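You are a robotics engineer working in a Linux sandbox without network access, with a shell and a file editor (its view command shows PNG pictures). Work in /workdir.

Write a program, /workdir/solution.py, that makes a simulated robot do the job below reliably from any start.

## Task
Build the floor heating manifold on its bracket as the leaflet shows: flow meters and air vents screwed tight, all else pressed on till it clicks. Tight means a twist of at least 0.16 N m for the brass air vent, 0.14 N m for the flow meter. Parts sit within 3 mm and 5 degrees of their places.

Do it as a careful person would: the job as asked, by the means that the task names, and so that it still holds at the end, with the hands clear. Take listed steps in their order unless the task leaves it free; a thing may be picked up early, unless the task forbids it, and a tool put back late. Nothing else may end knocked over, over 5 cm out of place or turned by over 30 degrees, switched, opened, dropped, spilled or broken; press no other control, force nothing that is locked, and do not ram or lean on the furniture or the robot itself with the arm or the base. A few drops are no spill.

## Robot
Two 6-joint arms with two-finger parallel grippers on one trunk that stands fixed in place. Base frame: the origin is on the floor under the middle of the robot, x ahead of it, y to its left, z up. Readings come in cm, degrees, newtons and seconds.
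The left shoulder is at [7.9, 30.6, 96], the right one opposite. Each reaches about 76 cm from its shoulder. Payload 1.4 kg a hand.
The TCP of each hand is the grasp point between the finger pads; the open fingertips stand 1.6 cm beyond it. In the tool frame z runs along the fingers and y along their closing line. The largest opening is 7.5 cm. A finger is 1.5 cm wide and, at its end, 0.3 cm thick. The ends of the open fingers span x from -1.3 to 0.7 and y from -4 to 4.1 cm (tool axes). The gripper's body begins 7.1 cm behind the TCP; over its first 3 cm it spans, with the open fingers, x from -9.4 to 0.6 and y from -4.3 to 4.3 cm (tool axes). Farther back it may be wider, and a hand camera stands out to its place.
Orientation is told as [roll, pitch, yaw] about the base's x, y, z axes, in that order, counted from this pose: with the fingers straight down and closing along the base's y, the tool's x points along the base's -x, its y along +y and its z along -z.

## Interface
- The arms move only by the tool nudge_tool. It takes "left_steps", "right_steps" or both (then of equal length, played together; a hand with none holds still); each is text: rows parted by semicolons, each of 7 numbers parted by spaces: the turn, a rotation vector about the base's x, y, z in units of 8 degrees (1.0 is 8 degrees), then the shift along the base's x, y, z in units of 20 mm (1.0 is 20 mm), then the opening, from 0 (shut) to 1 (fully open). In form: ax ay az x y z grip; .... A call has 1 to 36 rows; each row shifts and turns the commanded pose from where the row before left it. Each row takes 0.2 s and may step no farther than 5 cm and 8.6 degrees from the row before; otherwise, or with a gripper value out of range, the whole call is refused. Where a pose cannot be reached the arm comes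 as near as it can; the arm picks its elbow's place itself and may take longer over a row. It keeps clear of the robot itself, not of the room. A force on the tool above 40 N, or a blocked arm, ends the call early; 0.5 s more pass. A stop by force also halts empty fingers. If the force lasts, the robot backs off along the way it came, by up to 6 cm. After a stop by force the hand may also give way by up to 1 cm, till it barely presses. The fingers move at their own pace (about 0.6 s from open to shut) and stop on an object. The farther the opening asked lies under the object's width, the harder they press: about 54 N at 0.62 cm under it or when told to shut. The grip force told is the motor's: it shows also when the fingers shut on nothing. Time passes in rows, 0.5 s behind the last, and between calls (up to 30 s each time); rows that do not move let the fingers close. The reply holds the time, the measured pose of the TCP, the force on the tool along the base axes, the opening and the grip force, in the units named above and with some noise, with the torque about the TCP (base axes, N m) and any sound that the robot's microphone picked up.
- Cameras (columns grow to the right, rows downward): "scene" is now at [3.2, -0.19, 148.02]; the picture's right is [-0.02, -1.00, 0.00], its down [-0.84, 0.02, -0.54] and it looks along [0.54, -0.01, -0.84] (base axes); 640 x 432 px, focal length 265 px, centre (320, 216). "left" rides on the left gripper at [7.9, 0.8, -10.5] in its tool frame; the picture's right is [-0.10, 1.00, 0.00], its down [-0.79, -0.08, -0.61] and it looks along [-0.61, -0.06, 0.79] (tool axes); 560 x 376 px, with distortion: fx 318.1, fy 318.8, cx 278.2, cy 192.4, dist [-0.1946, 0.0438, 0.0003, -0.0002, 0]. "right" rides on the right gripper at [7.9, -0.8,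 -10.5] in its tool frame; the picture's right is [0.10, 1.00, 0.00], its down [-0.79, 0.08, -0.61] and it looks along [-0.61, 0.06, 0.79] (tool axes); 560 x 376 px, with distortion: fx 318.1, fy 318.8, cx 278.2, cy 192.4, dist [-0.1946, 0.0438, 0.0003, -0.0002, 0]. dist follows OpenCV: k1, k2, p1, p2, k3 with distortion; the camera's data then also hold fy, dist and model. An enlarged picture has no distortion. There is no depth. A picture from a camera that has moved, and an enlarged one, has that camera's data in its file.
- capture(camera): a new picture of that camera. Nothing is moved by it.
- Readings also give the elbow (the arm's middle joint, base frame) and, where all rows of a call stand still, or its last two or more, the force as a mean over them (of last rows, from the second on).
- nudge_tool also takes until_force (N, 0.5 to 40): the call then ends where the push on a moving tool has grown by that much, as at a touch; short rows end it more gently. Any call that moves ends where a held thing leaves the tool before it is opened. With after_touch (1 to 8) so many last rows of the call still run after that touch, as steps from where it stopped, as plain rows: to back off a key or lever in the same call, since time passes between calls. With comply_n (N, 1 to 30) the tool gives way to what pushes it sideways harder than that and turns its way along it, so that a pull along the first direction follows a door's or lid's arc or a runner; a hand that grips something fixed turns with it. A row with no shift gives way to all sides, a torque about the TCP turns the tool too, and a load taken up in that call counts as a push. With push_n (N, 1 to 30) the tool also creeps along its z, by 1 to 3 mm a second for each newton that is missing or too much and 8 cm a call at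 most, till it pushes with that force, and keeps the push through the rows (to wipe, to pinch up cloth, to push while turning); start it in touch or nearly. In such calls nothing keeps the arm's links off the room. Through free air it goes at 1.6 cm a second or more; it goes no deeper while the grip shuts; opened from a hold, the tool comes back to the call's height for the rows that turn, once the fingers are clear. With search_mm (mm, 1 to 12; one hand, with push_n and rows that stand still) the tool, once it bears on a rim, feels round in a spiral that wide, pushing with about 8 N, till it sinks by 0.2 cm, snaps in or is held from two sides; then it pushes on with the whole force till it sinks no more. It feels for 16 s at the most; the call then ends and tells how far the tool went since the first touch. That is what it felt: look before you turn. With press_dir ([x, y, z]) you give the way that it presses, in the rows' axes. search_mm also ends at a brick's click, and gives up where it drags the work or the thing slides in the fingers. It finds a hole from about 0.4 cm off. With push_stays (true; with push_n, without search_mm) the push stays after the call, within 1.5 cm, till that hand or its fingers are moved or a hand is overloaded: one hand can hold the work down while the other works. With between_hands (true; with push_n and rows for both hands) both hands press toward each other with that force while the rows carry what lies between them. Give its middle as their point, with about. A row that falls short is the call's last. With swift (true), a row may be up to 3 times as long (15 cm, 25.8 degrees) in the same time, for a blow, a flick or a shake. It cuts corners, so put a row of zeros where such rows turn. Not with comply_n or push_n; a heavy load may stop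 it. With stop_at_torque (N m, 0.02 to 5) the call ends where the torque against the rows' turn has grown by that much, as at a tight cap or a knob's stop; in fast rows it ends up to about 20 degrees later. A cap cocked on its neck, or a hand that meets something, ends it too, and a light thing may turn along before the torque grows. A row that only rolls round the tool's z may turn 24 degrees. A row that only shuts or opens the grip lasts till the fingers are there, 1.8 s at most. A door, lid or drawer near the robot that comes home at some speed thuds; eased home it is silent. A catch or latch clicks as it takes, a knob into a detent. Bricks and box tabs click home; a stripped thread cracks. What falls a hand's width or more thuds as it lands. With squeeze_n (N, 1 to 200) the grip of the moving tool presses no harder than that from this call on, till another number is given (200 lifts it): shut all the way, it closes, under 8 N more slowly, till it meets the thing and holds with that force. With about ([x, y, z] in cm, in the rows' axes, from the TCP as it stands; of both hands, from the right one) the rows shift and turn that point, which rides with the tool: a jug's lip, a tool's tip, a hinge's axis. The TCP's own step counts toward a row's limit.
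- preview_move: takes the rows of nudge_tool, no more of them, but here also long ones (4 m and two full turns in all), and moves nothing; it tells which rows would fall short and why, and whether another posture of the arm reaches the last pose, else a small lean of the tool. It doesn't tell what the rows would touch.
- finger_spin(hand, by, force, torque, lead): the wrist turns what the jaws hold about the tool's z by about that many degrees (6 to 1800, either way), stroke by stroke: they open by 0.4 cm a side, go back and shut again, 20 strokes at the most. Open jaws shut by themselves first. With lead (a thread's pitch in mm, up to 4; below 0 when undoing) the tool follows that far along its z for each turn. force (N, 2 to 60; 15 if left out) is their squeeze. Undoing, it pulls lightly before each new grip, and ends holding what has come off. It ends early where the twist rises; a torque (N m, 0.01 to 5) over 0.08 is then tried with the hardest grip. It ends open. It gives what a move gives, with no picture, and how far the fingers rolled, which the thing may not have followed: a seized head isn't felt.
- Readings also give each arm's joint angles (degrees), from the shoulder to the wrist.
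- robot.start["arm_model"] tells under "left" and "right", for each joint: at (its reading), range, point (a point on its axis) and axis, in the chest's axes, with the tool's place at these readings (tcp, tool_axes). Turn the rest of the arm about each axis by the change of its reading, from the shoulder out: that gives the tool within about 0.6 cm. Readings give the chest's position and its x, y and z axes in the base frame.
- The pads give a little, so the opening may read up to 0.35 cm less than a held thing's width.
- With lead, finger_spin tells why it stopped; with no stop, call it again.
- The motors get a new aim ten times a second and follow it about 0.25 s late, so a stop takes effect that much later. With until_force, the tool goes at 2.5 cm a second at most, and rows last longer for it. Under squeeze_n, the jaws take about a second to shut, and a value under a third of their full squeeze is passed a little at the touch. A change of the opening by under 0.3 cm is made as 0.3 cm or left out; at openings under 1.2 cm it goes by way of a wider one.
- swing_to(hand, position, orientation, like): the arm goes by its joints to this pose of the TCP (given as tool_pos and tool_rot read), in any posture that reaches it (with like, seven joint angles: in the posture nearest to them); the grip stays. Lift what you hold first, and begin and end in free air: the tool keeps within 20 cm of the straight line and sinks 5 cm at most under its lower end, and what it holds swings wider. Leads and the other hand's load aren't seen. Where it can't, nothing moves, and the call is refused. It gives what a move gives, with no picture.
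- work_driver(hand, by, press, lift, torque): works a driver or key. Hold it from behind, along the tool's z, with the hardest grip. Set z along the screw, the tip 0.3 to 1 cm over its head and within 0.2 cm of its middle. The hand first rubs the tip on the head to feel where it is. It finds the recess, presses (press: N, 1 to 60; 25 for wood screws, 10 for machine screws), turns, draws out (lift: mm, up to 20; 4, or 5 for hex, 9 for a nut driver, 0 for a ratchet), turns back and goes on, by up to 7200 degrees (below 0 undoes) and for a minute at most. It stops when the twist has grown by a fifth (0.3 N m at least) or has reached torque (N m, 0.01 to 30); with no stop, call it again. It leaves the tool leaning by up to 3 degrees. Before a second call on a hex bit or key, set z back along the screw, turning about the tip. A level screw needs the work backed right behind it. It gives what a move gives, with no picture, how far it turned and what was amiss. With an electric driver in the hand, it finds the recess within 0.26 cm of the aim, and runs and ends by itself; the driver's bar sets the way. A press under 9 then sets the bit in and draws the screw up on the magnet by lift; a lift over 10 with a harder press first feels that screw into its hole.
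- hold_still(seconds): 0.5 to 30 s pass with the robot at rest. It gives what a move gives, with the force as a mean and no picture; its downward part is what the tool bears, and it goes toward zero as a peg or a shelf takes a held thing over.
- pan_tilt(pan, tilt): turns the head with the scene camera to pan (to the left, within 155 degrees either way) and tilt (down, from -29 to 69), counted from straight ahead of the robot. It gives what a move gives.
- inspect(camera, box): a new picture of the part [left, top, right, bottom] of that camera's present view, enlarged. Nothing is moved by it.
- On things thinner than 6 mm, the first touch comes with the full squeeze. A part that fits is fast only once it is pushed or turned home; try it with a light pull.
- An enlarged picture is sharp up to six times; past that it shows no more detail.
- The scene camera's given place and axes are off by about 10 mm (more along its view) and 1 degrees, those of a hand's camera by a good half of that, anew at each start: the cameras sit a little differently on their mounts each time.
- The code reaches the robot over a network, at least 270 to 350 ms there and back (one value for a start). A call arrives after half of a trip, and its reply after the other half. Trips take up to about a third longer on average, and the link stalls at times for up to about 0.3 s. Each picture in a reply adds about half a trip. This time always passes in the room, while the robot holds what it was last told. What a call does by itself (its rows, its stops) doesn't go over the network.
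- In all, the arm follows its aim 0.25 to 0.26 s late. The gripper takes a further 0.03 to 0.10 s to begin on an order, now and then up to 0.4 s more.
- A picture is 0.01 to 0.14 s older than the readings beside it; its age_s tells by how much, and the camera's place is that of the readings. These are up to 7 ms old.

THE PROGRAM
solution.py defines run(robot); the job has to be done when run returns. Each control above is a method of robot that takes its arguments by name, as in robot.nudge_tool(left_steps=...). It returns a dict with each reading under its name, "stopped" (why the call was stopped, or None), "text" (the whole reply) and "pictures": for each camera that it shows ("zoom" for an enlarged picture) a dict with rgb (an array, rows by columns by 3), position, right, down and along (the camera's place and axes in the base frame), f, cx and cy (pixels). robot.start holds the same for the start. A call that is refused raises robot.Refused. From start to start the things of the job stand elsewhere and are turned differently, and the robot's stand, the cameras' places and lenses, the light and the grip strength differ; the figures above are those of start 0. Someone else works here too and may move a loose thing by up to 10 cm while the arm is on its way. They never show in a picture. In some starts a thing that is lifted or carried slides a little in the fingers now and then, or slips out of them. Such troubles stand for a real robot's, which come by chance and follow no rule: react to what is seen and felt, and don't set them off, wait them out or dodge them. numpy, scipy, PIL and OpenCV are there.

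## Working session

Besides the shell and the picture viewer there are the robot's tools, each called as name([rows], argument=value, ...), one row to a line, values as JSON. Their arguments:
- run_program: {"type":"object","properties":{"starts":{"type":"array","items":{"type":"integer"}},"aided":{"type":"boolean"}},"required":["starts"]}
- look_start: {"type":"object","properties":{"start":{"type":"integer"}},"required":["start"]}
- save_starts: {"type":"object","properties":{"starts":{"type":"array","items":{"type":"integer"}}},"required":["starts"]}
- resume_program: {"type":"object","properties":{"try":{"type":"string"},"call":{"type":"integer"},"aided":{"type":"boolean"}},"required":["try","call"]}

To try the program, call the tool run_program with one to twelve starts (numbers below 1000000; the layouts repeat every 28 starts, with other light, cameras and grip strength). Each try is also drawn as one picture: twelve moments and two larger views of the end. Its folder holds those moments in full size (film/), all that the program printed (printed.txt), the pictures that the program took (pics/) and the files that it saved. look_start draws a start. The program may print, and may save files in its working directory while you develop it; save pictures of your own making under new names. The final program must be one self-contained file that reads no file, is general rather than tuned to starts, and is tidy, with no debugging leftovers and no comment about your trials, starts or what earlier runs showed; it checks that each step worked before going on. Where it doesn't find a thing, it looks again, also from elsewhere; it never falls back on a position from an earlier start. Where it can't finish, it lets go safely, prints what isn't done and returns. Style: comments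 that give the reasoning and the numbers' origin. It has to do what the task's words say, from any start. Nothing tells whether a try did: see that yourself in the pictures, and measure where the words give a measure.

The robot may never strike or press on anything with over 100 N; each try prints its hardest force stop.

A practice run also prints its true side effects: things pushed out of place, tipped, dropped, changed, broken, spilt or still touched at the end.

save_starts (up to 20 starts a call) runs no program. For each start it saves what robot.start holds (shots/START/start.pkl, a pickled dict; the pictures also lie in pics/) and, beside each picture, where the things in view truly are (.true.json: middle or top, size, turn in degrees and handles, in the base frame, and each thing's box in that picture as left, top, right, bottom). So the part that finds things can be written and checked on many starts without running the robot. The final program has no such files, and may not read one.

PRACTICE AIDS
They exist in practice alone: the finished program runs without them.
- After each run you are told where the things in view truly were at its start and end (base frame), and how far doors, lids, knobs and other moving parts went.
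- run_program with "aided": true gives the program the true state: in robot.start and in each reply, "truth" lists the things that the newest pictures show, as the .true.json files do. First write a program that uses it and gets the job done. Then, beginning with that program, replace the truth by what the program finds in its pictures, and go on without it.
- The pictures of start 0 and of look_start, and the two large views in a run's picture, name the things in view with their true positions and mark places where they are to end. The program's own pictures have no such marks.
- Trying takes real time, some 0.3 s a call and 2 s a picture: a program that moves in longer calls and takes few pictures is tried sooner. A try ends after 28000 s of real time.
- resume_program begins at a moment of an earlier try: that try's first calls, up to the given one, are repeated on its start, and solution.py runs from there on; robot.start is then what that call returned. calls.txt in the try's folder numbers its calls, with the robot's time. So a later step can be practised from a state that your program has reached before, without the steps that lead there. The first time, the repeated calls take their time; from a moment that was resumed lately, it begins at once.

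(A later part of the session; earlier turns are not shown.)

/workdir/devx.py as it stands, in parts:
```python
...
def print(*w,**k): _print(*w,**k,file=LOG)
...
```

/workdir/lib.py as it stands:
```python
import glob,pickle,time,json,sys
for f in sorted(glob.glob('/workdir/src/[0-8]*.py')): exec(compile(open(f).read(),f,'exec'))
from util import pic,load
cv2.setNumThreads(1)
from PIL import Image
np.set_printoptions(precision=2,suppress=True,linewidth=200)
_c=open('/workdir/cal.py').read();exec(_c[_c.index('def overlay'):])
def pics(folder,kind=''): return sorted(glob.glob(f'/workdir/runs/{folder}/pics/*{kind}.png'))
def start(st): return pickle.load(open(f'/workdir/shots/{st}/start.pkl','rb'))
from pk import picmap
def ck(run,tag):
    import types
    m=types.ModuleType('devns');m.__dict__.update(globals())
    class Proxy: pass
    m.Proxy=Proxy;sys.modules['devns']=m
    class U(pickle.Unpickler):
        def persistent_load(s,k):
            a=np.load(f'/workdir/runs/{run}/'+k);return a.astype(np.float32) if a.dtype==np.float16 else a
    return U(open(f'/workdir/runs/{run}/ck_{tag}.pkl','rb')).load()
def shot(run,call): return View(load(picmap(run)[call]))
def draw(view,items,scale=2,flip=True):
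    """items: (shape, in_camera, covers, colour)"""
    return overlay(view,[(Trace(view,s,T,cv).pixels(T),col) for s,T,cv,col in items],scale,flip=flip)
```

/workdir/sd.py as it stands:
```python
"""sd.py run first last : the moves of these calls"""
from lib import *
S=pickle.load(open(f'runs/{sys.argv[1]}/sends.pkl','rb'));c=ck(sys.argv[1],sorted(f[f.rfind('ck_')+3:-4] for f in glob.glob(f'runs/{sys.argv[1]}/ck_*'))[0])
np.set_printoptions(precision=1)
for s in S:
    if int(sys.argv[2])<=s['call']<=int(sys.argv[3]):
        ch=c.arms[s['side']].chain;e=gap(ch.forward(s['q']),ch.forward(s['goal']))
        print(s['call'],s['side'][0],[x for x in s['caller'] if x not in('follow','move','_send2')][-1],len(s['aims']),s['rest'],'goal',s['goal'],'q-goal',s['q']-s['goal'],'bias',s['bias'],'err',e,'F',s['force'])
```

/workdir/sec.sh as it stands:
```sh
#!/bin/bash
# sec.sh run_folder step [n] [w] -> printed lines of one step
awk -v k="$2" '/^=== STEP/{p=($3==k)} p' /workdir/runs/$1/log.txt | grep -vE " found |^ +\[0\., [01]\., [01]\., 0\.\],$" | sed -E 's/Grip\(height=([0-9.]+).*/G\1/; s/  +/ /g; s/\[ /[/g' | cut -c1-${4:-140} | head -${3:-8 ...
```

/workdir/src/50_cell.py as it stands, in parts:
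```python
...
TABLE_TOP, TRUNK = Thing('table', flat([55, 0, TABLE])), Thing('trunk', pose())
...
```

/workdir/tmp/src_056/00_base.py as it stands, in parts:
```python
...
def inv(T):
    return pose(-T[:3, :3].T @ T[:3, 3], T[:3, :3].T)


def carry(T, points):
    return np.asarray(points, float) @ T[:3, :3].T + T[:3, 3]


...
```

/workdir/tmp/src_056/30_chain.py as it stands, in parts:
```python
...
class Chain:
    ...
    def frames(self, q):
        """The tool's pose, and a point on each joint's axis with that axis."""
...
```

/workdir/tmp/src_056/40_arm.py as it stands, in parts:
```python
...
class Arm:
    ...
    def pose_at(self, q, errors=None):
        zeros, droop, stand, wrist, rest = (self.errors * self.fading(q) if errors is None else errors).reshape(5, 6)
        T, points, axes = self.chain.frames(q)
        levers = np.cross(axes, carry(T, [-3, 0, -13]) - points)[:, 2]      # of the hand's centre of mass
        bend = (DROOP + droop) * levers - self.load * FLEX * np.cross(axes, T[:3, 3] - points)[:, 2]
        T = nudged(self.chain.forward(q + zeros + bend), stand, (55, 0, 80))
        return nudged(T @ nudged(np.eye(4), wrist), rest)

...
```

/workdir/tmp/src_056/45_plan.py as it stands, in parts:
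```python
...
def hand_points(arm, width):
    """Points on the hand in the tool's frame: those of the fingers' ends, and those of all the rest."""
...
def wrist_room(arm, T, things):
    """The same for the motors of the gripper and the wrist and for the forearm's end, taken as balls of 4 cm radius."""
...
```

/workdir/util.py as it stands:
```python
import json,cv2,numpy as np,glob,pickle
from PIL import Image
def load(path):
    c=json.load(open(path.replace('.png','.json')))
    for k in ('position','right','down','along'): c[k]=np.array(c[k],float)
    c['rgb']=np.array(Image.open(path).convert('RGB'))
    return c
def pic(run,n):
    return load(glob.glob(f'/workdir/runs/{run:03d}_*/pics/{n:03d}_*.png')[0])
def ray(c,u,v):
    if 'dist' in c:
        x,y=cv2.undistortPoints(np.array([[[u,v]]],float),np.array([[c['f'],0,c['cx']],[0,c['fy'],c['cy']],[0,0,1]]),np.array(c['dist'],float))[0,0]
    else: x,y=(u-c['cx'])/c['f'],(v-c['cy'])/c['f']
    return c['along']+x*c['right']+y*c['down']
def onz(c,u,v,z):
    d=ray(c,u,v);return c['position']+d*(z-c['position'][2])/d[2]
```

```bash
cd /workdir; cat > t83.py <<'E'
from lib import *
import re,os
jobs=0
for r in sorted(glob.glob('runs/0*_*')):
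    if not os.path.exists(r+'/sends.pkl') or not os.path.exists(r+'/log.txt'): continue
    L=pickle.load(open(r+'/sends.pkl','rb'))
    for i,s in enumerate(L[1:],1):
        p=L[i-1]
        if s.get('held') and s['width']<1 and p['width']>1 and 'emulate_drop' not in s['caller'] and 'emulate_drop' not in p['caller']:
            print(r[5:],s['call'],len(s['aims']),s['held'],np.round(p['pos'],1),np.round(s['pos'],1),[x for x in s['caller'] if x not in('send','follow','move','_travel2','hand')][-3:],[x for x in p['caller'] if x not in('send','follow','move','_travel2','hand')][-2:])
E
python t83.py | cut -c1-200
```

```text
049_start68 55 4 red bar [49.8 31.9 80.6] [51.2 32.  84.4] ['bring', 'lift', '_move'] ['take', 'grasp']
051_start60 678 26 collar [43.6  1.  78.1] [43.7  0.8 98.1] ['mount', 'bring', 'travel'] ['bring', 'lift']
051_start72 174 28 flow meter [63.3 -1.2 93.8] [ 65.  -10.7  95.2] ['free_hands', 'put', 'travel'] ['put', 'lift']
051_start86 63 4 red bar [49.4 31.2 80.3] [50.5 31.5 84.2] ['mount', 'bring', 'lift'] ['take', 'grasp']
057_start95 258 46 blue bar [47.1 24.9 83.7] [49.2 21.2 97.2] ['bring', 'travel'] ['bring', 'lift']
057_start96 624 18 air vent [ 59.2 -35.2  81.5] [ 58.  -35.   85.6] ['put', 'travel'] ['put', 'lift']
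057_start96 1048 0 valve head [ 44.7 -32.4  79.2] [ 44.9 -32.2  79.6] ['_do_step', 'do_step', 'free_hands'] ['bring', 'lift']
057_start97 132 5 blue bar [52.2 -7.2 82.9] [50.7 -7.  79.9] ['do_step', 'mount', 'press'] ['mount', 'press']
```

```bash
cd /workdir; for r in 026 027 028 029 030 031 032 033 034 035 036 038 039 040 041 042 043 044 045 046 047 051 056; do for d in runs/${r}_*; do f=$d/log.txt; [ -f $f ] || f=$d/printed.txt; grep -q EMULATED $f || grep -HE "left the (fingers|tool)|thud" $f | grep -v "^.*SAID.*left the tool" | cut -c6-170; done; done 2>/dev/null | head -50
```

```text
026_start1/log.txt:   [1134] SAID ['heard: thud, thud, thud, thud']
026_start2/log.txt:flow meter, left socket: left arm stopped in row 13 (left hand): the held thing left the tool; the commanded pose is now the measured one
026_start2/log.txt:   [1451] SAID ['heard: thud, thud, thud, thud']
026_start2/log.txt:   [1515] SAID ['heard: thud']
026_start5/log.txt:   [1253] SAID ['heard: thud']
026_start6/log.txt:flow meter, middle socket: left arm stopped in row 8 (left hand): the held thing left the tool; the commanded pose is now the measured one
026_start6/log.txt:   [1430] SAID ['heard: thud, thud, thud, thud']
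027_start6/log.txt:blue bar, front rail: left arm stopped in row 7 (left hand): the held thing left the tool; the commanded pose is now the measured one
027_start6/log.txt:valve head, left boss: right arm stopped in row 6 (right hand): the held thing left the tool; the commanded pose is now the measured one
027_start6/log.txt:valve head, left boss: right arm stopped in row 5 (right hand): the held thing left the tool; the commanded pose is now the measured one
031_start1/log.txt:air vent, red bar: right arm stopped in row 8 (right hand): the held thing left the tool; the commanded pose is now the measured one
031_start1/log.txt:air vent, red bar: right arm stopped in row 10 (right hand): the held thing left the tool; the commanded pose is now the measured one
031_start13/log.txt:red bar, rear rail: left arm stopped in row 3 (left hand): the held thing left the tool; the commanded pose is now the measured one
031_start15/log.txt:flow meter, left socket: left arm stopped in row 5 (left hand): the held thing left the tool; the commanded pose is now the measured one
033_start2/log.txt:red bar, rear rail: left arm stopped in row 14 (left hand): the held thing left the tool; the commanded pose is now the measured one
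033_start8/log.txt:collar, right meter: right arm stopped in row 4 (right hand): the held thing left the tool; the commanded pose is now the measured one
033_start8/log.txt:collar, right meter: left arm stopped in row 17 (left hand): the held thing left the tool; the commanded pose is now the measured one
033_start8/log.txt:   [714] SAID ['heard: thud']
047_start62/log.txt:collar, right meter: right arm stopped in row 11 (right hand): the held thing left the tool; the commanded pose is now the measured one
047_start62/log.txt:valve head, middle boss: right arm stopped in row 4 (right hand): the held thing left the tool; the commanded pose is now the measured one
047_start68/log.txt:red bar, rear rail: left arm stopped in row 4 (left hand): the held thing left the tool; the commanded pose is now the measured one
051_start60/log.txt:collar, right meter: right arm stopped in row 12 (right hand): the held thing left the tool; the commanded pose is now the measured one
051_start73/log.txt:flow meter, middle socket: right arm stopped in row 5 (right hand): the held thing left the tool; the commanded pose is now the measured one
051_start73/log.txt:flow meter, middle socket: right arm stopped in row 5 (right hand): the held thing left the tool; the commanded pose is now the measured one
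051_start86/log.txt:red bar, rear rail: left arm stopped in row 4 (left hand): the held thing left the tool; the commanded pose is now the measured one
```

```bash
cd /workdir; for a in "72 651" "91 563" "91 589" "96 359" "96 719" "96 1105"; do set -- $a; echo "#### $a"; awk -v c=$2 '{ if (match($0,/\[[0-9]+/)) {n=substr($0,RSTART+1,RLENGTH-1)+0; if (n>=c-14 && n<=c && $0 ~ /^ *\[[0-9]+[] ]/) print} }' runs/057_start$1/log.txt | cut -c1-190; python sd.py 057_start$1 $(($2-2)) $2 | cut -c1-220; done
```

```text
#### 72 651
[640 1436]   hand 0.0 0 [0. 0. 0. 0. 0. 0.] 
[640 1436]   thing air vent 0.67 260 [ 0.1   0.    0.09  0.11 -0.2   0.82]
[645 1444]   hand 0.0 0 [0. 0. 0. 0. 0. 0.] 
[645 1444]   thing air vent 0.65 256 [ 0.01  0.01 -0.09  0.01 -0.    0.  ]
[650 1452]   hand 0.0 0 [0. 0. 0. 0. 0. 0.] 
[650 1452]   thing air vent 0.72 225 [-0.17  0.21 -0.09  0.94 -1.67 -0.91]
   [651] SAID ['stopped in row 1 (right hand): the force on the tool passed its limit at 40 N (the readings are from after the stop); the commanded pose is now the measured one']
[651 0] state ('right_tool_pos', [39.06, -46.84, 76.76]) ('right_force', [-0.2, -2.6, 6.0]) ('right_mean force', [-13.6, -11.66, 30.72]) ('right_finger_force', 25.7) ('right_joint angles', [
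649 r settle 2 2 goal [-46.5  45.9 106.1  40.1  59.  105.2] q-goal [-0.1 -0.2  0.3  1.4 -0.1 -0.1] bias [ 0.9  1.1  0.8 -4.5  3.   1.1] err [-0.4  0.4  0.1  1.1  0.9 -0. ] F [-13.8 -11.6  31.5]
651 r hand 0 1 goal [-46.6  45.6 106.   40.5  57.7 105.4] q-goal [0. 0. 0. 0. 0. 0.] bias [ 0.9  1.2  0.7 -4.5  3.   1.2] err [0. 0. 0. 0. 0. 0.] F [-13.6 -11.7  30.7]
#### 91 563
[553 1278]   hand 0.84 182 [ 0.15 -0.03 -0.1  -0.16  0.19 -0.08] 
[553 1278]   thing air vent 0.78 90 [ 0.43  0.31 -0.01 -0.58  0.48  0.09]
[553 1278] plan 0.77 right air vent [ 44.88 -28.18] 90.26 (3.2, 0.4, 3.24) 75 -22.5 30.0 -60.0
[555 1293]   hand 0.81 571 [ 0.07 -0.   -0.    0.04 -0.01  0.32] 
[555 1293]   thing air vent 0.86 89 [ 0.01  0.    0.06 -1.16 -0.71 -0.28]
[557 1297]   hand 0.81 413 [ 0.09 -0.02 -0.07  0.22  0.02  0.16] 
[557 1297]   thing air vent 0.81 104 [ 0.17  0.16 -0.57  3.84  2.26  1.76]
[562 1305]   hand 0.0 0 [0. 0. 0. 0. 0. 0.] 
[562 1305]   thing air vent 0.7 249 [-0.13 -0.14  0.24 -2.4  -1.39 -1.59]
   [563] SAID ['stopped in row 1 (right hand): the force on the tool passed its limit at 40 N (the readings are from after the stop); the commanded pose is now the measured one']
[563 0] state ('right_tool_pos', [39.13, -25.84, 76.66]) ('right_force', [-2.6, 3.3, 8.3]) ('right_mean force', [-10.03, 3.42, 20.81]) ('right_finger_force', 0.1) ('right_joint angles', [18.
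561 r settle 1 2 goal [  18.1   21.9  147.5  -14.9   96.4 -100. ] q-goal [-0.  -0.   0.1  0.   0.5 -0. ] bias [ 0.  -0.   0.  -0.2 -1.  -0. ] err [-0.  -0.2  0.  -0.5 -0.1 -0.2] F [-10.5   3.4  22. ]
563 r hand 0 1 goal [  18.1   21.9  147.3  -14.    97.1 -100.2] q-goal [0. 0. 0. 0. 0. 0.] bias [ 0.  -0.   0.  -0.2 -1.2  0. ] err [0. 0. 0. 0. 0. 0.] F [-10.    3.4  20.8]
#### 91 589
[576 1348]   hand 0.81 537 [ 0.06 -0.17 -0.03  0.   -0.03  0.1 ] 
[576 1348]   thing air vent 0.87 94 [-0.23  0.07 -0.21  0.62  0.52  0.9 ]
[578 1352]   hand 0.8 415 [ 0.02  0.13 -0.05  0.05 -0.01  0.3 ] 
[578 1352]   thing air vent 0.79 116 [-0.   -0.03  0.01 -0.13 -0.08 -0.21]
[582 1358]   hand 0.02 3 [-0.  0.  0.  0. -0.  0.] 
[582 1358]   thing air vent 0.79 251 [-0.01 -0.02 -0.14  0.76  0.45  0.24]
[586 1364]   hand 0.0 0 [0. 0. 0. 0. 0. 0.] 
[586 1364]   thing air vent 0.79 251 [ 0.03 -0.03 -0.05  0.09  0.05  0.11]
   [589] SAID ['stopped in row 2 (right hand): the force on the tool passed its limit at 43 N (the readings are from after the stop); the commanded pose is now the measured one']
[589 0] state ('right_tool_pos', [39.4, -25.31, 76.78]) ('right_force', [-8.9, 6.5, 14.2]) ('right_finger_force', 0.0) ('right_joint angles', [26.1, 27.6, 0.0, 146.7, -20.1, 112.7, -93.2])
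587 r settle 1 2 goal [ 25.7  28.2 146.5 -20.5 111.7 -93.2] q-goal [ 0.2 -0.2 -0.   0.3  0.8 -0. ] bias [-0.5  0.4  0.1 -1.  -1.8 -0.3] err [-0.  -0.1  0.2 -0.7 -0.2 -0.1] F [-16.5  12.1  27.9]
588 r settle 1 2 goal [ 25.7  28.2 146.5 -20.5 111.7 -93.2] q-goal [ 0.1 -0.2  0.2 -0.   0.6 -0.1] bias [-0.6  0.4  0.1 -1.1 -2.2 -0.3] err [-0.  -0.1  0.2 -0.6 -0.3 -0.1] F [-18.9  13.6  31.3]
589 r settle 1 2 goal [ 26.   27.7 146.6 -20.1 112.7 -93.2] q-goal [0. 0. 0. 0. 0. 0.] bias [-0.6  0.5  0.  -1.1 -2.5 -0.2] err [0. 0. 0. 0. 0. 0.] F [-8.9  6.5 14.2]
#### 96 359
[346 833]   hand 0.92 33 [-0.03  0.   -0.01 -0.12  0.02  0.14] 
[346 833]   thing flow meter 0.9 136 [ 0.04 -0.09  0.01  0.06  0.1  -0.08]
[348 836]   hand 0.0 0 [0. 0. 0. 0. 0. 0.] 
[348 836]   thing flow meter 0.86 237 [ 0.02 -0.04 -0.06 -0.02 -0.03  0.12]
[353 843]   hand 0.0 0 [0. 0. 0. 0. 0. 0.] 
[353 843]   thing flow meter 0.87 237 [ 0.04 -0.07 -0.05  0.07  0.08 -0.16]
[358 850]   hand 0.0 0 [0. 0. 0. 0. 0. 0.] 
[358 850]   thing flow meter 0.87 238 [-0.   -0.06 -0.06  0.06  0.06 -0.14]
   [359] SAID ['stopped in row 1 (right hand): the force on the tool passed its limit at 40 N (the readings are from after the stop); the commanded pose is now the measured one']
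[359 0] state ('right_tool_pos', [38.79, -8.09, 76.22]) ('right_force', [-0.8, 0.8, 2.3]) ('right_mean force', [-19.61, 5.37, 26.1]) ('right_finger_force', 6.9) ('right_joint angles', [50.6,
357 r settle 1 2 goal [  50.7   39.1  120.2   11.8  117.3 -105.3] q-goal [ 0.2 -0.3  0.4 -0.1  0.2  0.1] bias [-0.8  0.4  0.4 -2.4 -1.5 -0.6] err [-0.1 -0.1  0.1 -0.1 -0.1  0.1] F [-20.1   5.3  27.4]
359 r hand 0 1 goal [  50.6   38.7  120.3   10.6  117.5 -105.8] q-goal [0. 0. 0. 0. 0. 0.] bias [-0.9  0.5  0.2 -2.4 -1.6 -0.6] err [0. 0. 0. 0. 0. 0.] F [-19.6   5.4  26.1]
#### 96 719
[706 1698] occupant air vent 0.13 [-0.07 -0.25 -0.46 -5.32 -0.96  0.  ]
[709 1698] candidate air vent 0.83 [ 40.12 -35.28  76.31] 88.97
[711 1707]   hand 0.95 36 [ 0.05  0.05  0.02  0.07 -0.09  0.08] 
[711 1707] examined air vent 0.63 0.73 [ 40.56 -35.85  75.36] 90.88 [(np.float64(0.63), 91), (np.float64(0.57), 88), (np.float64(0.34), 143), (np.float64(0.38), 146), (np.float64(0.35), 94),
[711 1707] plan 0.35 right air vent [ 40.63 -38.73] 90.88 (3.2, 0.4, 3.24) 80 -30.0 7.5 -37.5
[713 1725]   hand 0.71 348 [ 0.1   0.09  0.09  0.1   0.11 -0.1 ] 
[713 1725]   thing air vent 0.76 95 [ 0.33  0.32 -0.54  4.06  0.15  3.12]
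[715 1729]   hand 0.74 311 [-0.04  0.19  0.02  0.08  0.24  0.2 ] 
[715 1729]   thing air vent 0.8 107 [-0.27 -0.09  0.47 -5.17 -0.27 -3.11]
   [719] SAID ['stopped in row 2 (right hand): the force on the tool passed its limit at 42 N (the readings are from after the stop); the commanded pose is now the measured one']
[719 0] state ('right_tool_pos', [39.49, -32.83, 77.34]) ('right_force', [-9.3, 6.8, 17.1]) ('right_finger_force', 0.0) ('right_joint angles', [10.7, 23.8, 0.0, 149.5, -24.3, 106.7, -83.6])
717 r settle 1 2 goal [ 10.2  24.4 149.4 -24.5 106.2 -83.7] q-goal [ 0.1 -0.5  0.1  0.2  0.1 -0. ] bias [-0.2  0.   0.1 -0.2 -0.3 -0.1] err [ 0.   0.   0.2 -0.1 -0.2  0. ] F [-13.9  11.   28.7]
718 r settle 1 2 goal [ 10.2  24.4 149.4 -24.5 106.2 -83.7] q-goal [ 0.1 -0.5  0.1  0.2  0.2  0.1] bias [-0.2  0.2  0.1 -0.3 -0.3 -0.1] err [ 0.   0.   0.2 -0.1 -0.2 -0.1] F [-13.8  11.5  29.1]
719 r settle 1 2 goal [ 10.6  23.8 149.6 -24.3 106.8 -83.6] q-goal [0. 0. 0. 0. 0. 0.] bias [-0.3  0.4  0.  -0.4 -0.4 -0.1] err [0. 0. 0. 0. 0. 0.] F [-9.3  6.8 17.1]
#### 96 1105
[1095 2636]   hand 0.7 1197 [-0.02  0.06  0.01  0.04 -0.01  0.04] 
[1095 2636]   inspect valve head 0.78 160 [-0.1  -0.1  -0.01  0.22 -0.1   0.  ]
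[1097 2648] occupant valve head 0.04 [-0.05 -0.55 -0.05 -4.95 -0.58  0.  ]
[1100 2648] candidate valve head 0.26 [ 58.75 -15.86  77.14] 159.01
[1102 2658]   hand 0.67 799 [ 0.06 -0.05  0.04 -0.12  0.26 -0.01] 
[1102 2658] examined valve head 0.27 0.71 [ 58.04 -15.38  77.18] 90.8 [(np.float64(0.27), 91), (np.float64(0.06), 136), (np.float64(0.12), 91), (np.float64(0.13), 71), (np.float64(0.0), 172)
[1102 2658] plan 0.0 right valve head [ 55.47 -14.57] 90.8 (3.6, 0, 4.0) 90 30 0 None
[1104 2690]   hand 0.72 1322 [-0.12 -0.19 -0.13 -0.25 -0.06 -0.13] 
[1104 2690]   thing valve head 0.94 84 [ 0.08 -0.02 -0.05  0.42  1.37 -0.74]
   [1105] SAID ['stopped in row 6 (right hand): the force on the tool passed its limit at 41 N (the readings are from after the stop); the commanded pose is now the measured one']
[1105 0] state ('right_tool_pos', [56.94, -14.96, 83.18]) ('right_force', [0.3, -3.5, 7.1]) ('right_finger_force', 0.1) ('right_joint angles', [4.6, 70.4, 0.0, 36.1, 62.5, 55.8, 25.3])
1103 r travel 15 3 goal [ 5.1 67.1 39.2 59.2 62.1 24.9] q-goal [-0.1  0.  -0.3  1.  -0.4  0.1] bias [-0.  -0.3  0.1 -0.  -0.1  0.2] err [-0.3  0.   0.2  0.4  0.8 -0. ] F [ 0.1 -1.2  2.4]
1105 r take 5 3 goal [ 4.6 70.4 36.1 62.6 55.8 25.3] q-goal [0. 0. 0. 0. 0. 0.] bias [-0.  -0.3  0.3 -0.5  0.1  0.1] err [0. 0. 0. 0. 0. 0.] F [ 0.3 -3.5  7.1]
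```

```bash
cd /workdir; grep -n "table\|trunk" src/25_models.py; cat > t84.py <<'E'
from lib import *
for run,call,tag in(('057_start72',649,5),('057_start91',561,5),('057_start91',588,5),('057_start96',357,3),('057_start96',718,5)):
    c=ck(run,tag);S=[s for s in pickle.load(open(f'runs/{run}/sends.pkl','rb')) if call-9<=s['call']<=call];s=S[-1];a=c.arms[s['side']]
    T=a.pose_at(s['q']);P,points,_=a.chain.frames(s['q'])
    elbow,hinge,motor=carry(T@inv(P),points[2:5]);wrist=carry(T@inv(a.chain.tool),a.chain.wrist)
    print(run,call,'tcp',T[:3,3],'z',T[:3,2],'x',T[:3,0],'wrist',wrist,'motor',motor,'hinge',hinge,'elbow',elbow,'room',wrist_room(a,T,[TABLE_TOP]))
    f,b=hand_points(a,4.6);print('   low finger',carry(T,f)[:,2].min(),'body',carry(T,b)[:,2].min(),[(x['call'],x['force'].round(),round(a.pose_at(x['q'])[2,3],2)) for x in S])
E
python t84.py
```

```text
5:TABLE = 74.0                                    # the table's top
17:    """Origin on the table under the blue rail's middle, x toward the red rail."""
121:def trunk_shape():
131:    'table': slab_shape(200, 200, -50, 0),
132:    'trunk': trunk_shape(),
057_start72 649 tcp [ 39.64 -44.8   76.15] z [ 0.18  0.52 -0.83] x [0.88 0.3  0.38] wrist [ 32.78 -54.77  88.36] motor [ 35.38 -57.52  87.21] hinge [ 34.43 -56.19  95.43] elbow [ 24.02 -44.55 115.23] room 3
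   low finger 73.65973988186215 body 75.05874514737776 [(641, array([-13.,  -8.,  24.]), np.float64(76.47)), (642, array([-14., -10.,  26.]), np.float64(76.45)), (643, array([-13.,  -9.,  29.]), np.float64(76.39)), (644, array([-14., -10.,  30.]), np.float64(76.37)), (646, array([-14., -11.,  30.]), np.float64(76.3)), (647, array([-16., -10.,  31.]), np.float64(76.36)), (648, array([-16., -12.,  32.]), np.float64(76.28)), (649, array([-14., -12.,  32.]), np.float64(76.15))]
057_start91 561 tcp [ 42.54 -24.96  76.36] z [ 0.42 -0.01 -0.91] x [ 0.42 -0.88  0.2 ] wrist [ 33.71 -20.99  90.58] motor [ 37.13 -19.77  92.16] hinge [ 30.89 -21.79  97.37] elbow [ 21.65 -24.42 120.7 ] room 3
   low finger 73.94179542754682 body 76.01921807013301 [(552, array([ 0.,  0., -1.]), np.float64(82.98)), (554, array([ 1.,  1., -1.]), np.float64(81.58)), (556, array([-1., -0.,  1.]), np.float64(77.52)), (558, array([-7.,  3., 13.]), np.float64(76.42)), (559, array([-10.,   4.,  19.]), np.float64(76.4)), (560, array([-10.,   4.,  20.]), np.float64(76.4)), (561, array([-11.,   3.,  22.]), np.float64(76.36))]
057_start91 588 tcp [ 42.79 -24.64  76.36] z [ 0.51 -0.19 -0.84] x [ 0.32 -0.86  0.39] wrist [ 32.88 -17.68  88.58] motor [ 36.1  -16.02  90.16] hinge [ 30.16 -18.86  95.36] elbow [ 23.36 -21.62 119.49] room 3
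   low finger 73.90993838061222 body 75.27996430892361 [(579, array([-6.,  5., 11.]), np.float64(76.52)), (580, array([-11.,   6.,  15.]), np.float64(76.5)), (581, array([-10.,   7.,  19.]), np.float64(76.43)), (583, array([-9.,  6., 13.]), np.float64(76.51)), (584, array([-13.,   8.,  23.]), np.float64(76.39)), (585, array([-17.,  10.,  27.]), np.float64(76.37)), (587, array([-17.,  12.,  28.]), np.float64(76.39)), (588, array([-19.,  14.,  31.]), np.float64(76.36))]
057_start96 357 tcp [ 39.17 -10.84  75.6 ] z [ 0.42 -0.22 -0.88] x [ 0.79 -0.39  0.47] wrist [28.75 -5.54 88.21] motor [31.26 -2.53 88.67] hinge [28.21 -6.2  95.57] elbow [ 19.68 -16.52 116.95] room 3
   low finger 73.8824157015284 body 75.2202844526248 [(349, array([-10.,   3.,  15.]), np.float64(75.75)), (350, array([-12.,   3.,  17.]), np.float64(75.76)), (351, array([-13.,   3.,  19.]), np.float64(75.73)), (352, array([-16.,   3.,  20.]), np.float64(75.72)), (354, array([-19.,   3.,  22.]), np.float64(75.7)), (355, array([-19.,   3.,  24.]), np.float64(75.67)), (356, array([-20.,   3.,  25.]), np.float64(75.66)), (357, array([-20.,   5.,  27.]), np.float64(75.6))]
057_start96 718 tcp [ 40.08 -34.62  76.64] z [ 0.5  -0.19 -0.84] x [-0.07 -0.98  0.19] wrist [ 32.05 -27.07  89.84] motor [ 35.46 -26.49  91.74] hinge [ 28.54 -27.7   96.33] elbow [ 20.8  -29.16 120.3 ] room 3
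   low finger 74.01655561861402 body 75.9274686780159 [(710, array([-1.,  0.,  1.]), np.float64(83.54)), (712, array([ 0., -0.,  1.]), np.float64(81.23)), (714, array([-1.,  0.,  1.]), np.float64(77.41)), (716, array([-12.,   9.,  23.]), np.float64(76.69)), (717, array([-14.,  11.,  29.]), np.float64(76.64)), (718, array([-14.,  12.,  29.]), np.float64(76.64))]
```

```bash
cd /workdir; ./sec.sh 057_start97 10 70 170 | grep -v "  hand\|held\|push\|  off"; ./sec.sh 057_start97 12 200 170 | grep -v "  hand\|held\|push\|  off" | head -70
```

```text
=== STEP 10 valve head left boss
[1006 2365] plan 0.81 right valve head [40.63 -21.27] 0.0 (3.0, 0.5, 4.0) 50 -30.0 22.5 -37.5
[1008 2378] thing valve head 0.87 165 [0.01 -0.08 -0. -0.01 -0.01 -0. ]
[1010 2381] thing valve head 0.83 217 [0.07 -0.04 0. -0. -0. 0. ]
[1012 2384] thing valve head 0.8 440 [0.01 -0.01 0. -0.01 0.01 -0. ]
[1013 2387] width 3.9
EMULATED DROP valve head from [38.73 -20.44 87.77] tumble 30
 [1015] SAID ['heard: thud, thud']
valve head, left boss: the valve head has left the fingers
[1022 2403] occupant valve head 0.02 [0.05 0.1 0.56 0.6 0.84 0. ]
[1023 2403] occupant valve head 0.02 [-0.16 -0.51 0.44 -2.88 2.93 -0. ]
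[1024 2403] occupant valve head 0.04 [-0.17 -0.43 0.47 -3.73 3.57 0. ]
[1027 2403] candidate valve head 0.24 [75.1 19.73 76.58] 84.64
[1029 2415] hand 0.73 496 [-0.07 -0.01 0.02 -0.15 0.31 0.19] 
[1029 2415] examined valve head 0.04 0.25 [73.1 19.4 77.68] 96.17 [(np.float64(0.04), 97), (np.float64(0.04), 96), (np.float64(0.03), 110), (np.float64(0.02), 171), (np.f
[1029 2415] candidate valve head 0.1 [74.5 17.27 77.17] 129.06
[1029 2415] candidate valve head 0.05 [68.6 18.34 76.67] 110.52
[1029 2415] candidate valve head 0.05 [68.54 18.22 76.6 ] 104.0
 TRUTH valve head [([15.1, -9.2, 6.1], 175), ([45.4, -26.4, 76.7], 0), ([41.7, -40.3, 76.7], 0)] KNOWN [] missing ['valve head']
[1029 2415] plan 0.81 right valve head [41.48 -41.53] 0.0 (3.0, 0.5, 4.0) 50 -30.0 22.5 -37.5
[1032 2432] thing valve head 0.87 163 [0.04 -0.01 0. -0.01 -0.01 0. ]
[1034 2436] thing valve head 0.86 219 [0.02 -0.16 -0. -0.01 0. -0. ]
[1036 2439] thing valve head 0.78 454 [0.02 -0.02 -0. -0. 0.01 -0. ]
[1037 2442] width 3.85
[1043 2457] hand 0.82 1271 [0.01 -0.17 -0.07 -0.06 0.13 -0.08] 
[1043 2457] off [0.01 -0.11 -0.05 -0.01 0.13 0.08]
[1046 2462] hand 0.81 1223 [-0.01 0.15 0.28 0.15 -0.19 0.27] 
[1046 2462] gauge [-0.01 -0.01 0.82 -0.15 -0.14 -0.09] by joints [-0.06 -0.12 0.59] [-2.07 -1.3 3.96]
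[1048 2471] hand 0.83 1165 [0.03 0.04 0.05 0.06 0.03 0.22] 
[1048 2471] gauge [-0.02 -0.02 0.59 0.32 0.5 0.26] by joints [-0.09 -0.03 0.58] [3.9 1.76 -2.04]
 [1054] SAID ['heard: snap']
[1059 2490] hand 0.81 1225 [0.03 -0. 0.08 0.08 -0.05 0.14] 
[1059 2490] inspect valve head 0.9 160 [-0.08 -0.05 0.03 0.52 -0.22 -0. ]
DONE 10 valve head 124 s [52.5, -1.0] t1 z82.1
CHECKPOINT 10 1059
=== STEP 12 valve head right boss
valve head, right boss: no valve head is in sight
[1091 2558] occupant valve head 0.03 [-0.41 -0.39 0.75 -3.5 4.5 0. ]
[1094 2558] candidate valve head 0.19 [74.97 18.77 77.37] 163.99
[1094 2558] candidate valve head 0.18 [75.49 18.83 77.4 ] 161.06
[1094 2558] candidate valve head 0.18 [75.45 18.99 77.44] 157.44
[1094 2558] candidate valve head 0.17 [75.46 19.21 77.42] 173.71
[1094 2558] candidate valve head 0.12 [74.99 20.63 75.84] 46.15
[1094 2558] candidate valve head 0.11 [75.33 21.6 77.5 ] 168.95
[1094 2558] candidate valve head 0.12 [74.09 21.36 76.96] 126.71
[1094 2558] candidate valve head 0.08 [74.61 17.23 77.16] 128.24
[1094 2558] candidate valve head 0.04 [68.63 18.16 76.72] 111.97
[1094 2558] candidate valve head 0.05 [68.61 18.34 76.67] 110.94
[1094 2558] candidate valve head 0.0 [74.46 17.53 77.21] 117.67
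[1096 2568] hand 0.77 391 [-0.08 -0.17 0.03 -0.15 -0.1 -0.12] 
[1096 2568] candidate valve head 0.41 [85.36 16.77 77.31] 145.56
[1096 2568] candidate valve head 0.37 [74.61 29.24 77.61] 160.0
[1098 2581] hand 0.0 0 [0. 0. 0. 0. 0. 0.] 
[1098 2581] examined valve head 0.09 0.3 [77.08 28.71 75.65] 89.47 [(np.float64(0.06), 90), (np.float64(0.09), 89), (np.float64(0.06), 92), (np.float64(0.07), 28), (np.fl
[1098 2581] candidate valve head 0.24 [75.84 12.79 76.36] 84.5
[1100 2586] hand 0.77 569 [-0.07 -0.1 -0.11 0.08 0.18 -0.06] 
[1100 2586] examined valve head 0.09 0.34 [73.43 15. 77.25] 90.41 [(np.float64(0.09), 90), (np.float64(0.06), 103), (np.float64(0.07), 94), (np.float64(0.05), 164), (np.f
 TRUTH valve head [([14.8, -9.4, 6.1], 175), ([52.5, -6.5, 84.8], 1), ([52.5, -1.0, 84.9], 1)] KNOWN [(array([73.43, 15. , 77.25]), 90)] missing []
[1100 2586] plan 0.16 left valve head [73.25 17.7 ] 90.41 (2.2, 0, 4.0) 135 45 0 None
[1102 2622] hand 0.59 616 [0.02 -0.04 0.15 -0.04 0.01 0.08] 
[1102 2622] thing valve head 0.42 162 [0.86 -0.24 0.61 -6.32 -0.56 -6.63]
valve head, right boss: the valve head is not where it was
[1104 2629] occupant valve head 0.03 [-0.22 -0.42 0.5 -3.34 4.52 0. ]
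[1107 2629] candidate valve head 0.19 [74.99 18.77 77.38] 163.52
[1107 2629] candidate valve head 0.19 [75.49 18.82 77.4 ] 161.02
[1107 2629] candidate valve head 0.18 [75.45 19. 77.44] 157.35
[1107 2629] candidate valve head 0.16 [75.46 19.22 77.41] 173.75
[1107 2629] candidate valve head 0.13 [74.99 20.64 75.84] 46.03
[1107 2629] candidate valve head 0.12 [74.16 21.31 76.94] 126.44
[1107 2629] candidate valve head 0.1 [75.32 21.61 77.5 ] 168.78
[1107 2629] candidate valve head 0.09 [74.51 17.27 77.17] 129.15
[1107 2629] candidate valve head 0.05 [68.6 18.22 76.66] 111.24
[1107 2629] candidate valve head 0.05 [68.5 18.15 76.61] 102.7
[1107 2629] candidate valve head 0.0 [74.46 17.53 77.22] 117.6
[1109 2639] hand 0.76 403 [-0.05 -0.16 -0.01 -0.15 -0.08 -0.17] 
[1109 2639] candidate valve head 0.37 [85.36 16.26 77.69] 138.7
[1109 2639] candidate valve head 0.34 [75.15 29.21 77.47] 166.69
[1111 2652] hand 0.0 0 [0. 0. 0. 0. 0. 0.] 
[1111 2652] examined valve head 0.09 0.25 [71.52 29.78 78.99] 25.11 [(np.float64(0.09), 91), (np.float64(0.08), 26), (np.float64(0.09), 25), (np.float64(0.07), 166), (np.
[1111 2652] candidate valve head 0.22 [74.77 12.54 76.83] 97.57
[1113 2658] hand 0.74 359 [-0.06 -0.04 -0.16 0.02 0.09 -0.01] 
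[1113 2658] examined valve head 0.08 0.32 [74.29 14.29 76.93] 86.37 [(np.float64(0.08), 86), (np.float64(0.04), 166), (np.float64(0.07), 94), (np.float64(0.06), 90), (np.
[1113 2658] candidate valve head 0.16 [80.61 29.52 76.12] 75.29
[1115 2665] hand 0.72 1184 [0.01 0.02 0.03 0.29 0.1 0.02] 
[1115 2665] candidate valve head 0.42 [59.19 -30.33 76.84] 88.16
[1118 2689] hand 0.79 497 [-0.03 0.12 -0.04 0.03 0.07 0.08] 
[1118 2689] examined valve head 0.05 0.19 [57.29 -27.65 76.62] 56.52 [(np.float64(0.05), 57), (np.float64(0.02), 93), (np.float64(0.05), 78), (np.float64(0.04), 102), (np
[1118 2689] candidate valve head 0.31 [34.91 -21.22 75.49] 47.43
[1121 2702] hand 0.76 352 [0.14 0.01 0.08 0.28 -0.04 -0.04] 
[1121 2702] examined valve head 0 0 [34.91 -21.22 75.49] 47.43 []
[1121 2702] candidate valve head 0.27 [63.93 -54.56 76.38] 89.18
[1124 2714] hand 0.0 0 [0. 0. 0. 0. 0. 0.] 
[1124 2714] examined valve head 0.07 0.18 [63.51 -55.8 78.1 ] 170.61 [(np.float64(0.03), 130), (np.float64(0.01), 144), (np.float64(0.07), 171), (np.float64(0.01), 88), (
[1124 2714] candidate valve head 0.18 [64.03 -57.28 76.5 ] 90.26
[1124 2714] candidate valve head 0.17 [63.64 -51.88 76.5 ] 90.4
[1126 2720] hand 0.77 483 [0.01 -0.06 -0.09 -0.2 0.13 -0.14] 
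[1126 2720] candidate valve head 0.3 [52.36 -56.5 76.52] 89.75
[1128 2728] hand 0.0 0 [0. 0. 0. 0. 0. 0.] 
[1128 2728] examined valve head 0.04 0.14 [53.41 -58.15 74.67] 85.85 [(np.float64(0.01), 51), (np.float64(0.01), 109), (np.float64(0.04), 86)]
[1128 2728] candidate valve head 0.26 [77.66 -70.65 76.9 ] 126.12
[1128 2728] candidate valve head 0.25 [67.42 -56.11 77.17] 124.53
[1130 2732] hand 0.0 0 [0. 0. 0. 0. 0. 0.] 
[1130 2732] examined valve head 0.04 0.15 [68.53 -59.14 74.63] 30.26 [(np.float64(0.03), 166), (np.float64(0.02), 156), (np.float64(0.04), 30), (np.float64(0.01), 136), (
[1130 2732] candidate valve head 0.21 [73.78 -63.71 76.83] 97.22
[1132 2737] hand 0.0 0 [0. 0. 0. 0. 0. 0.] 
```

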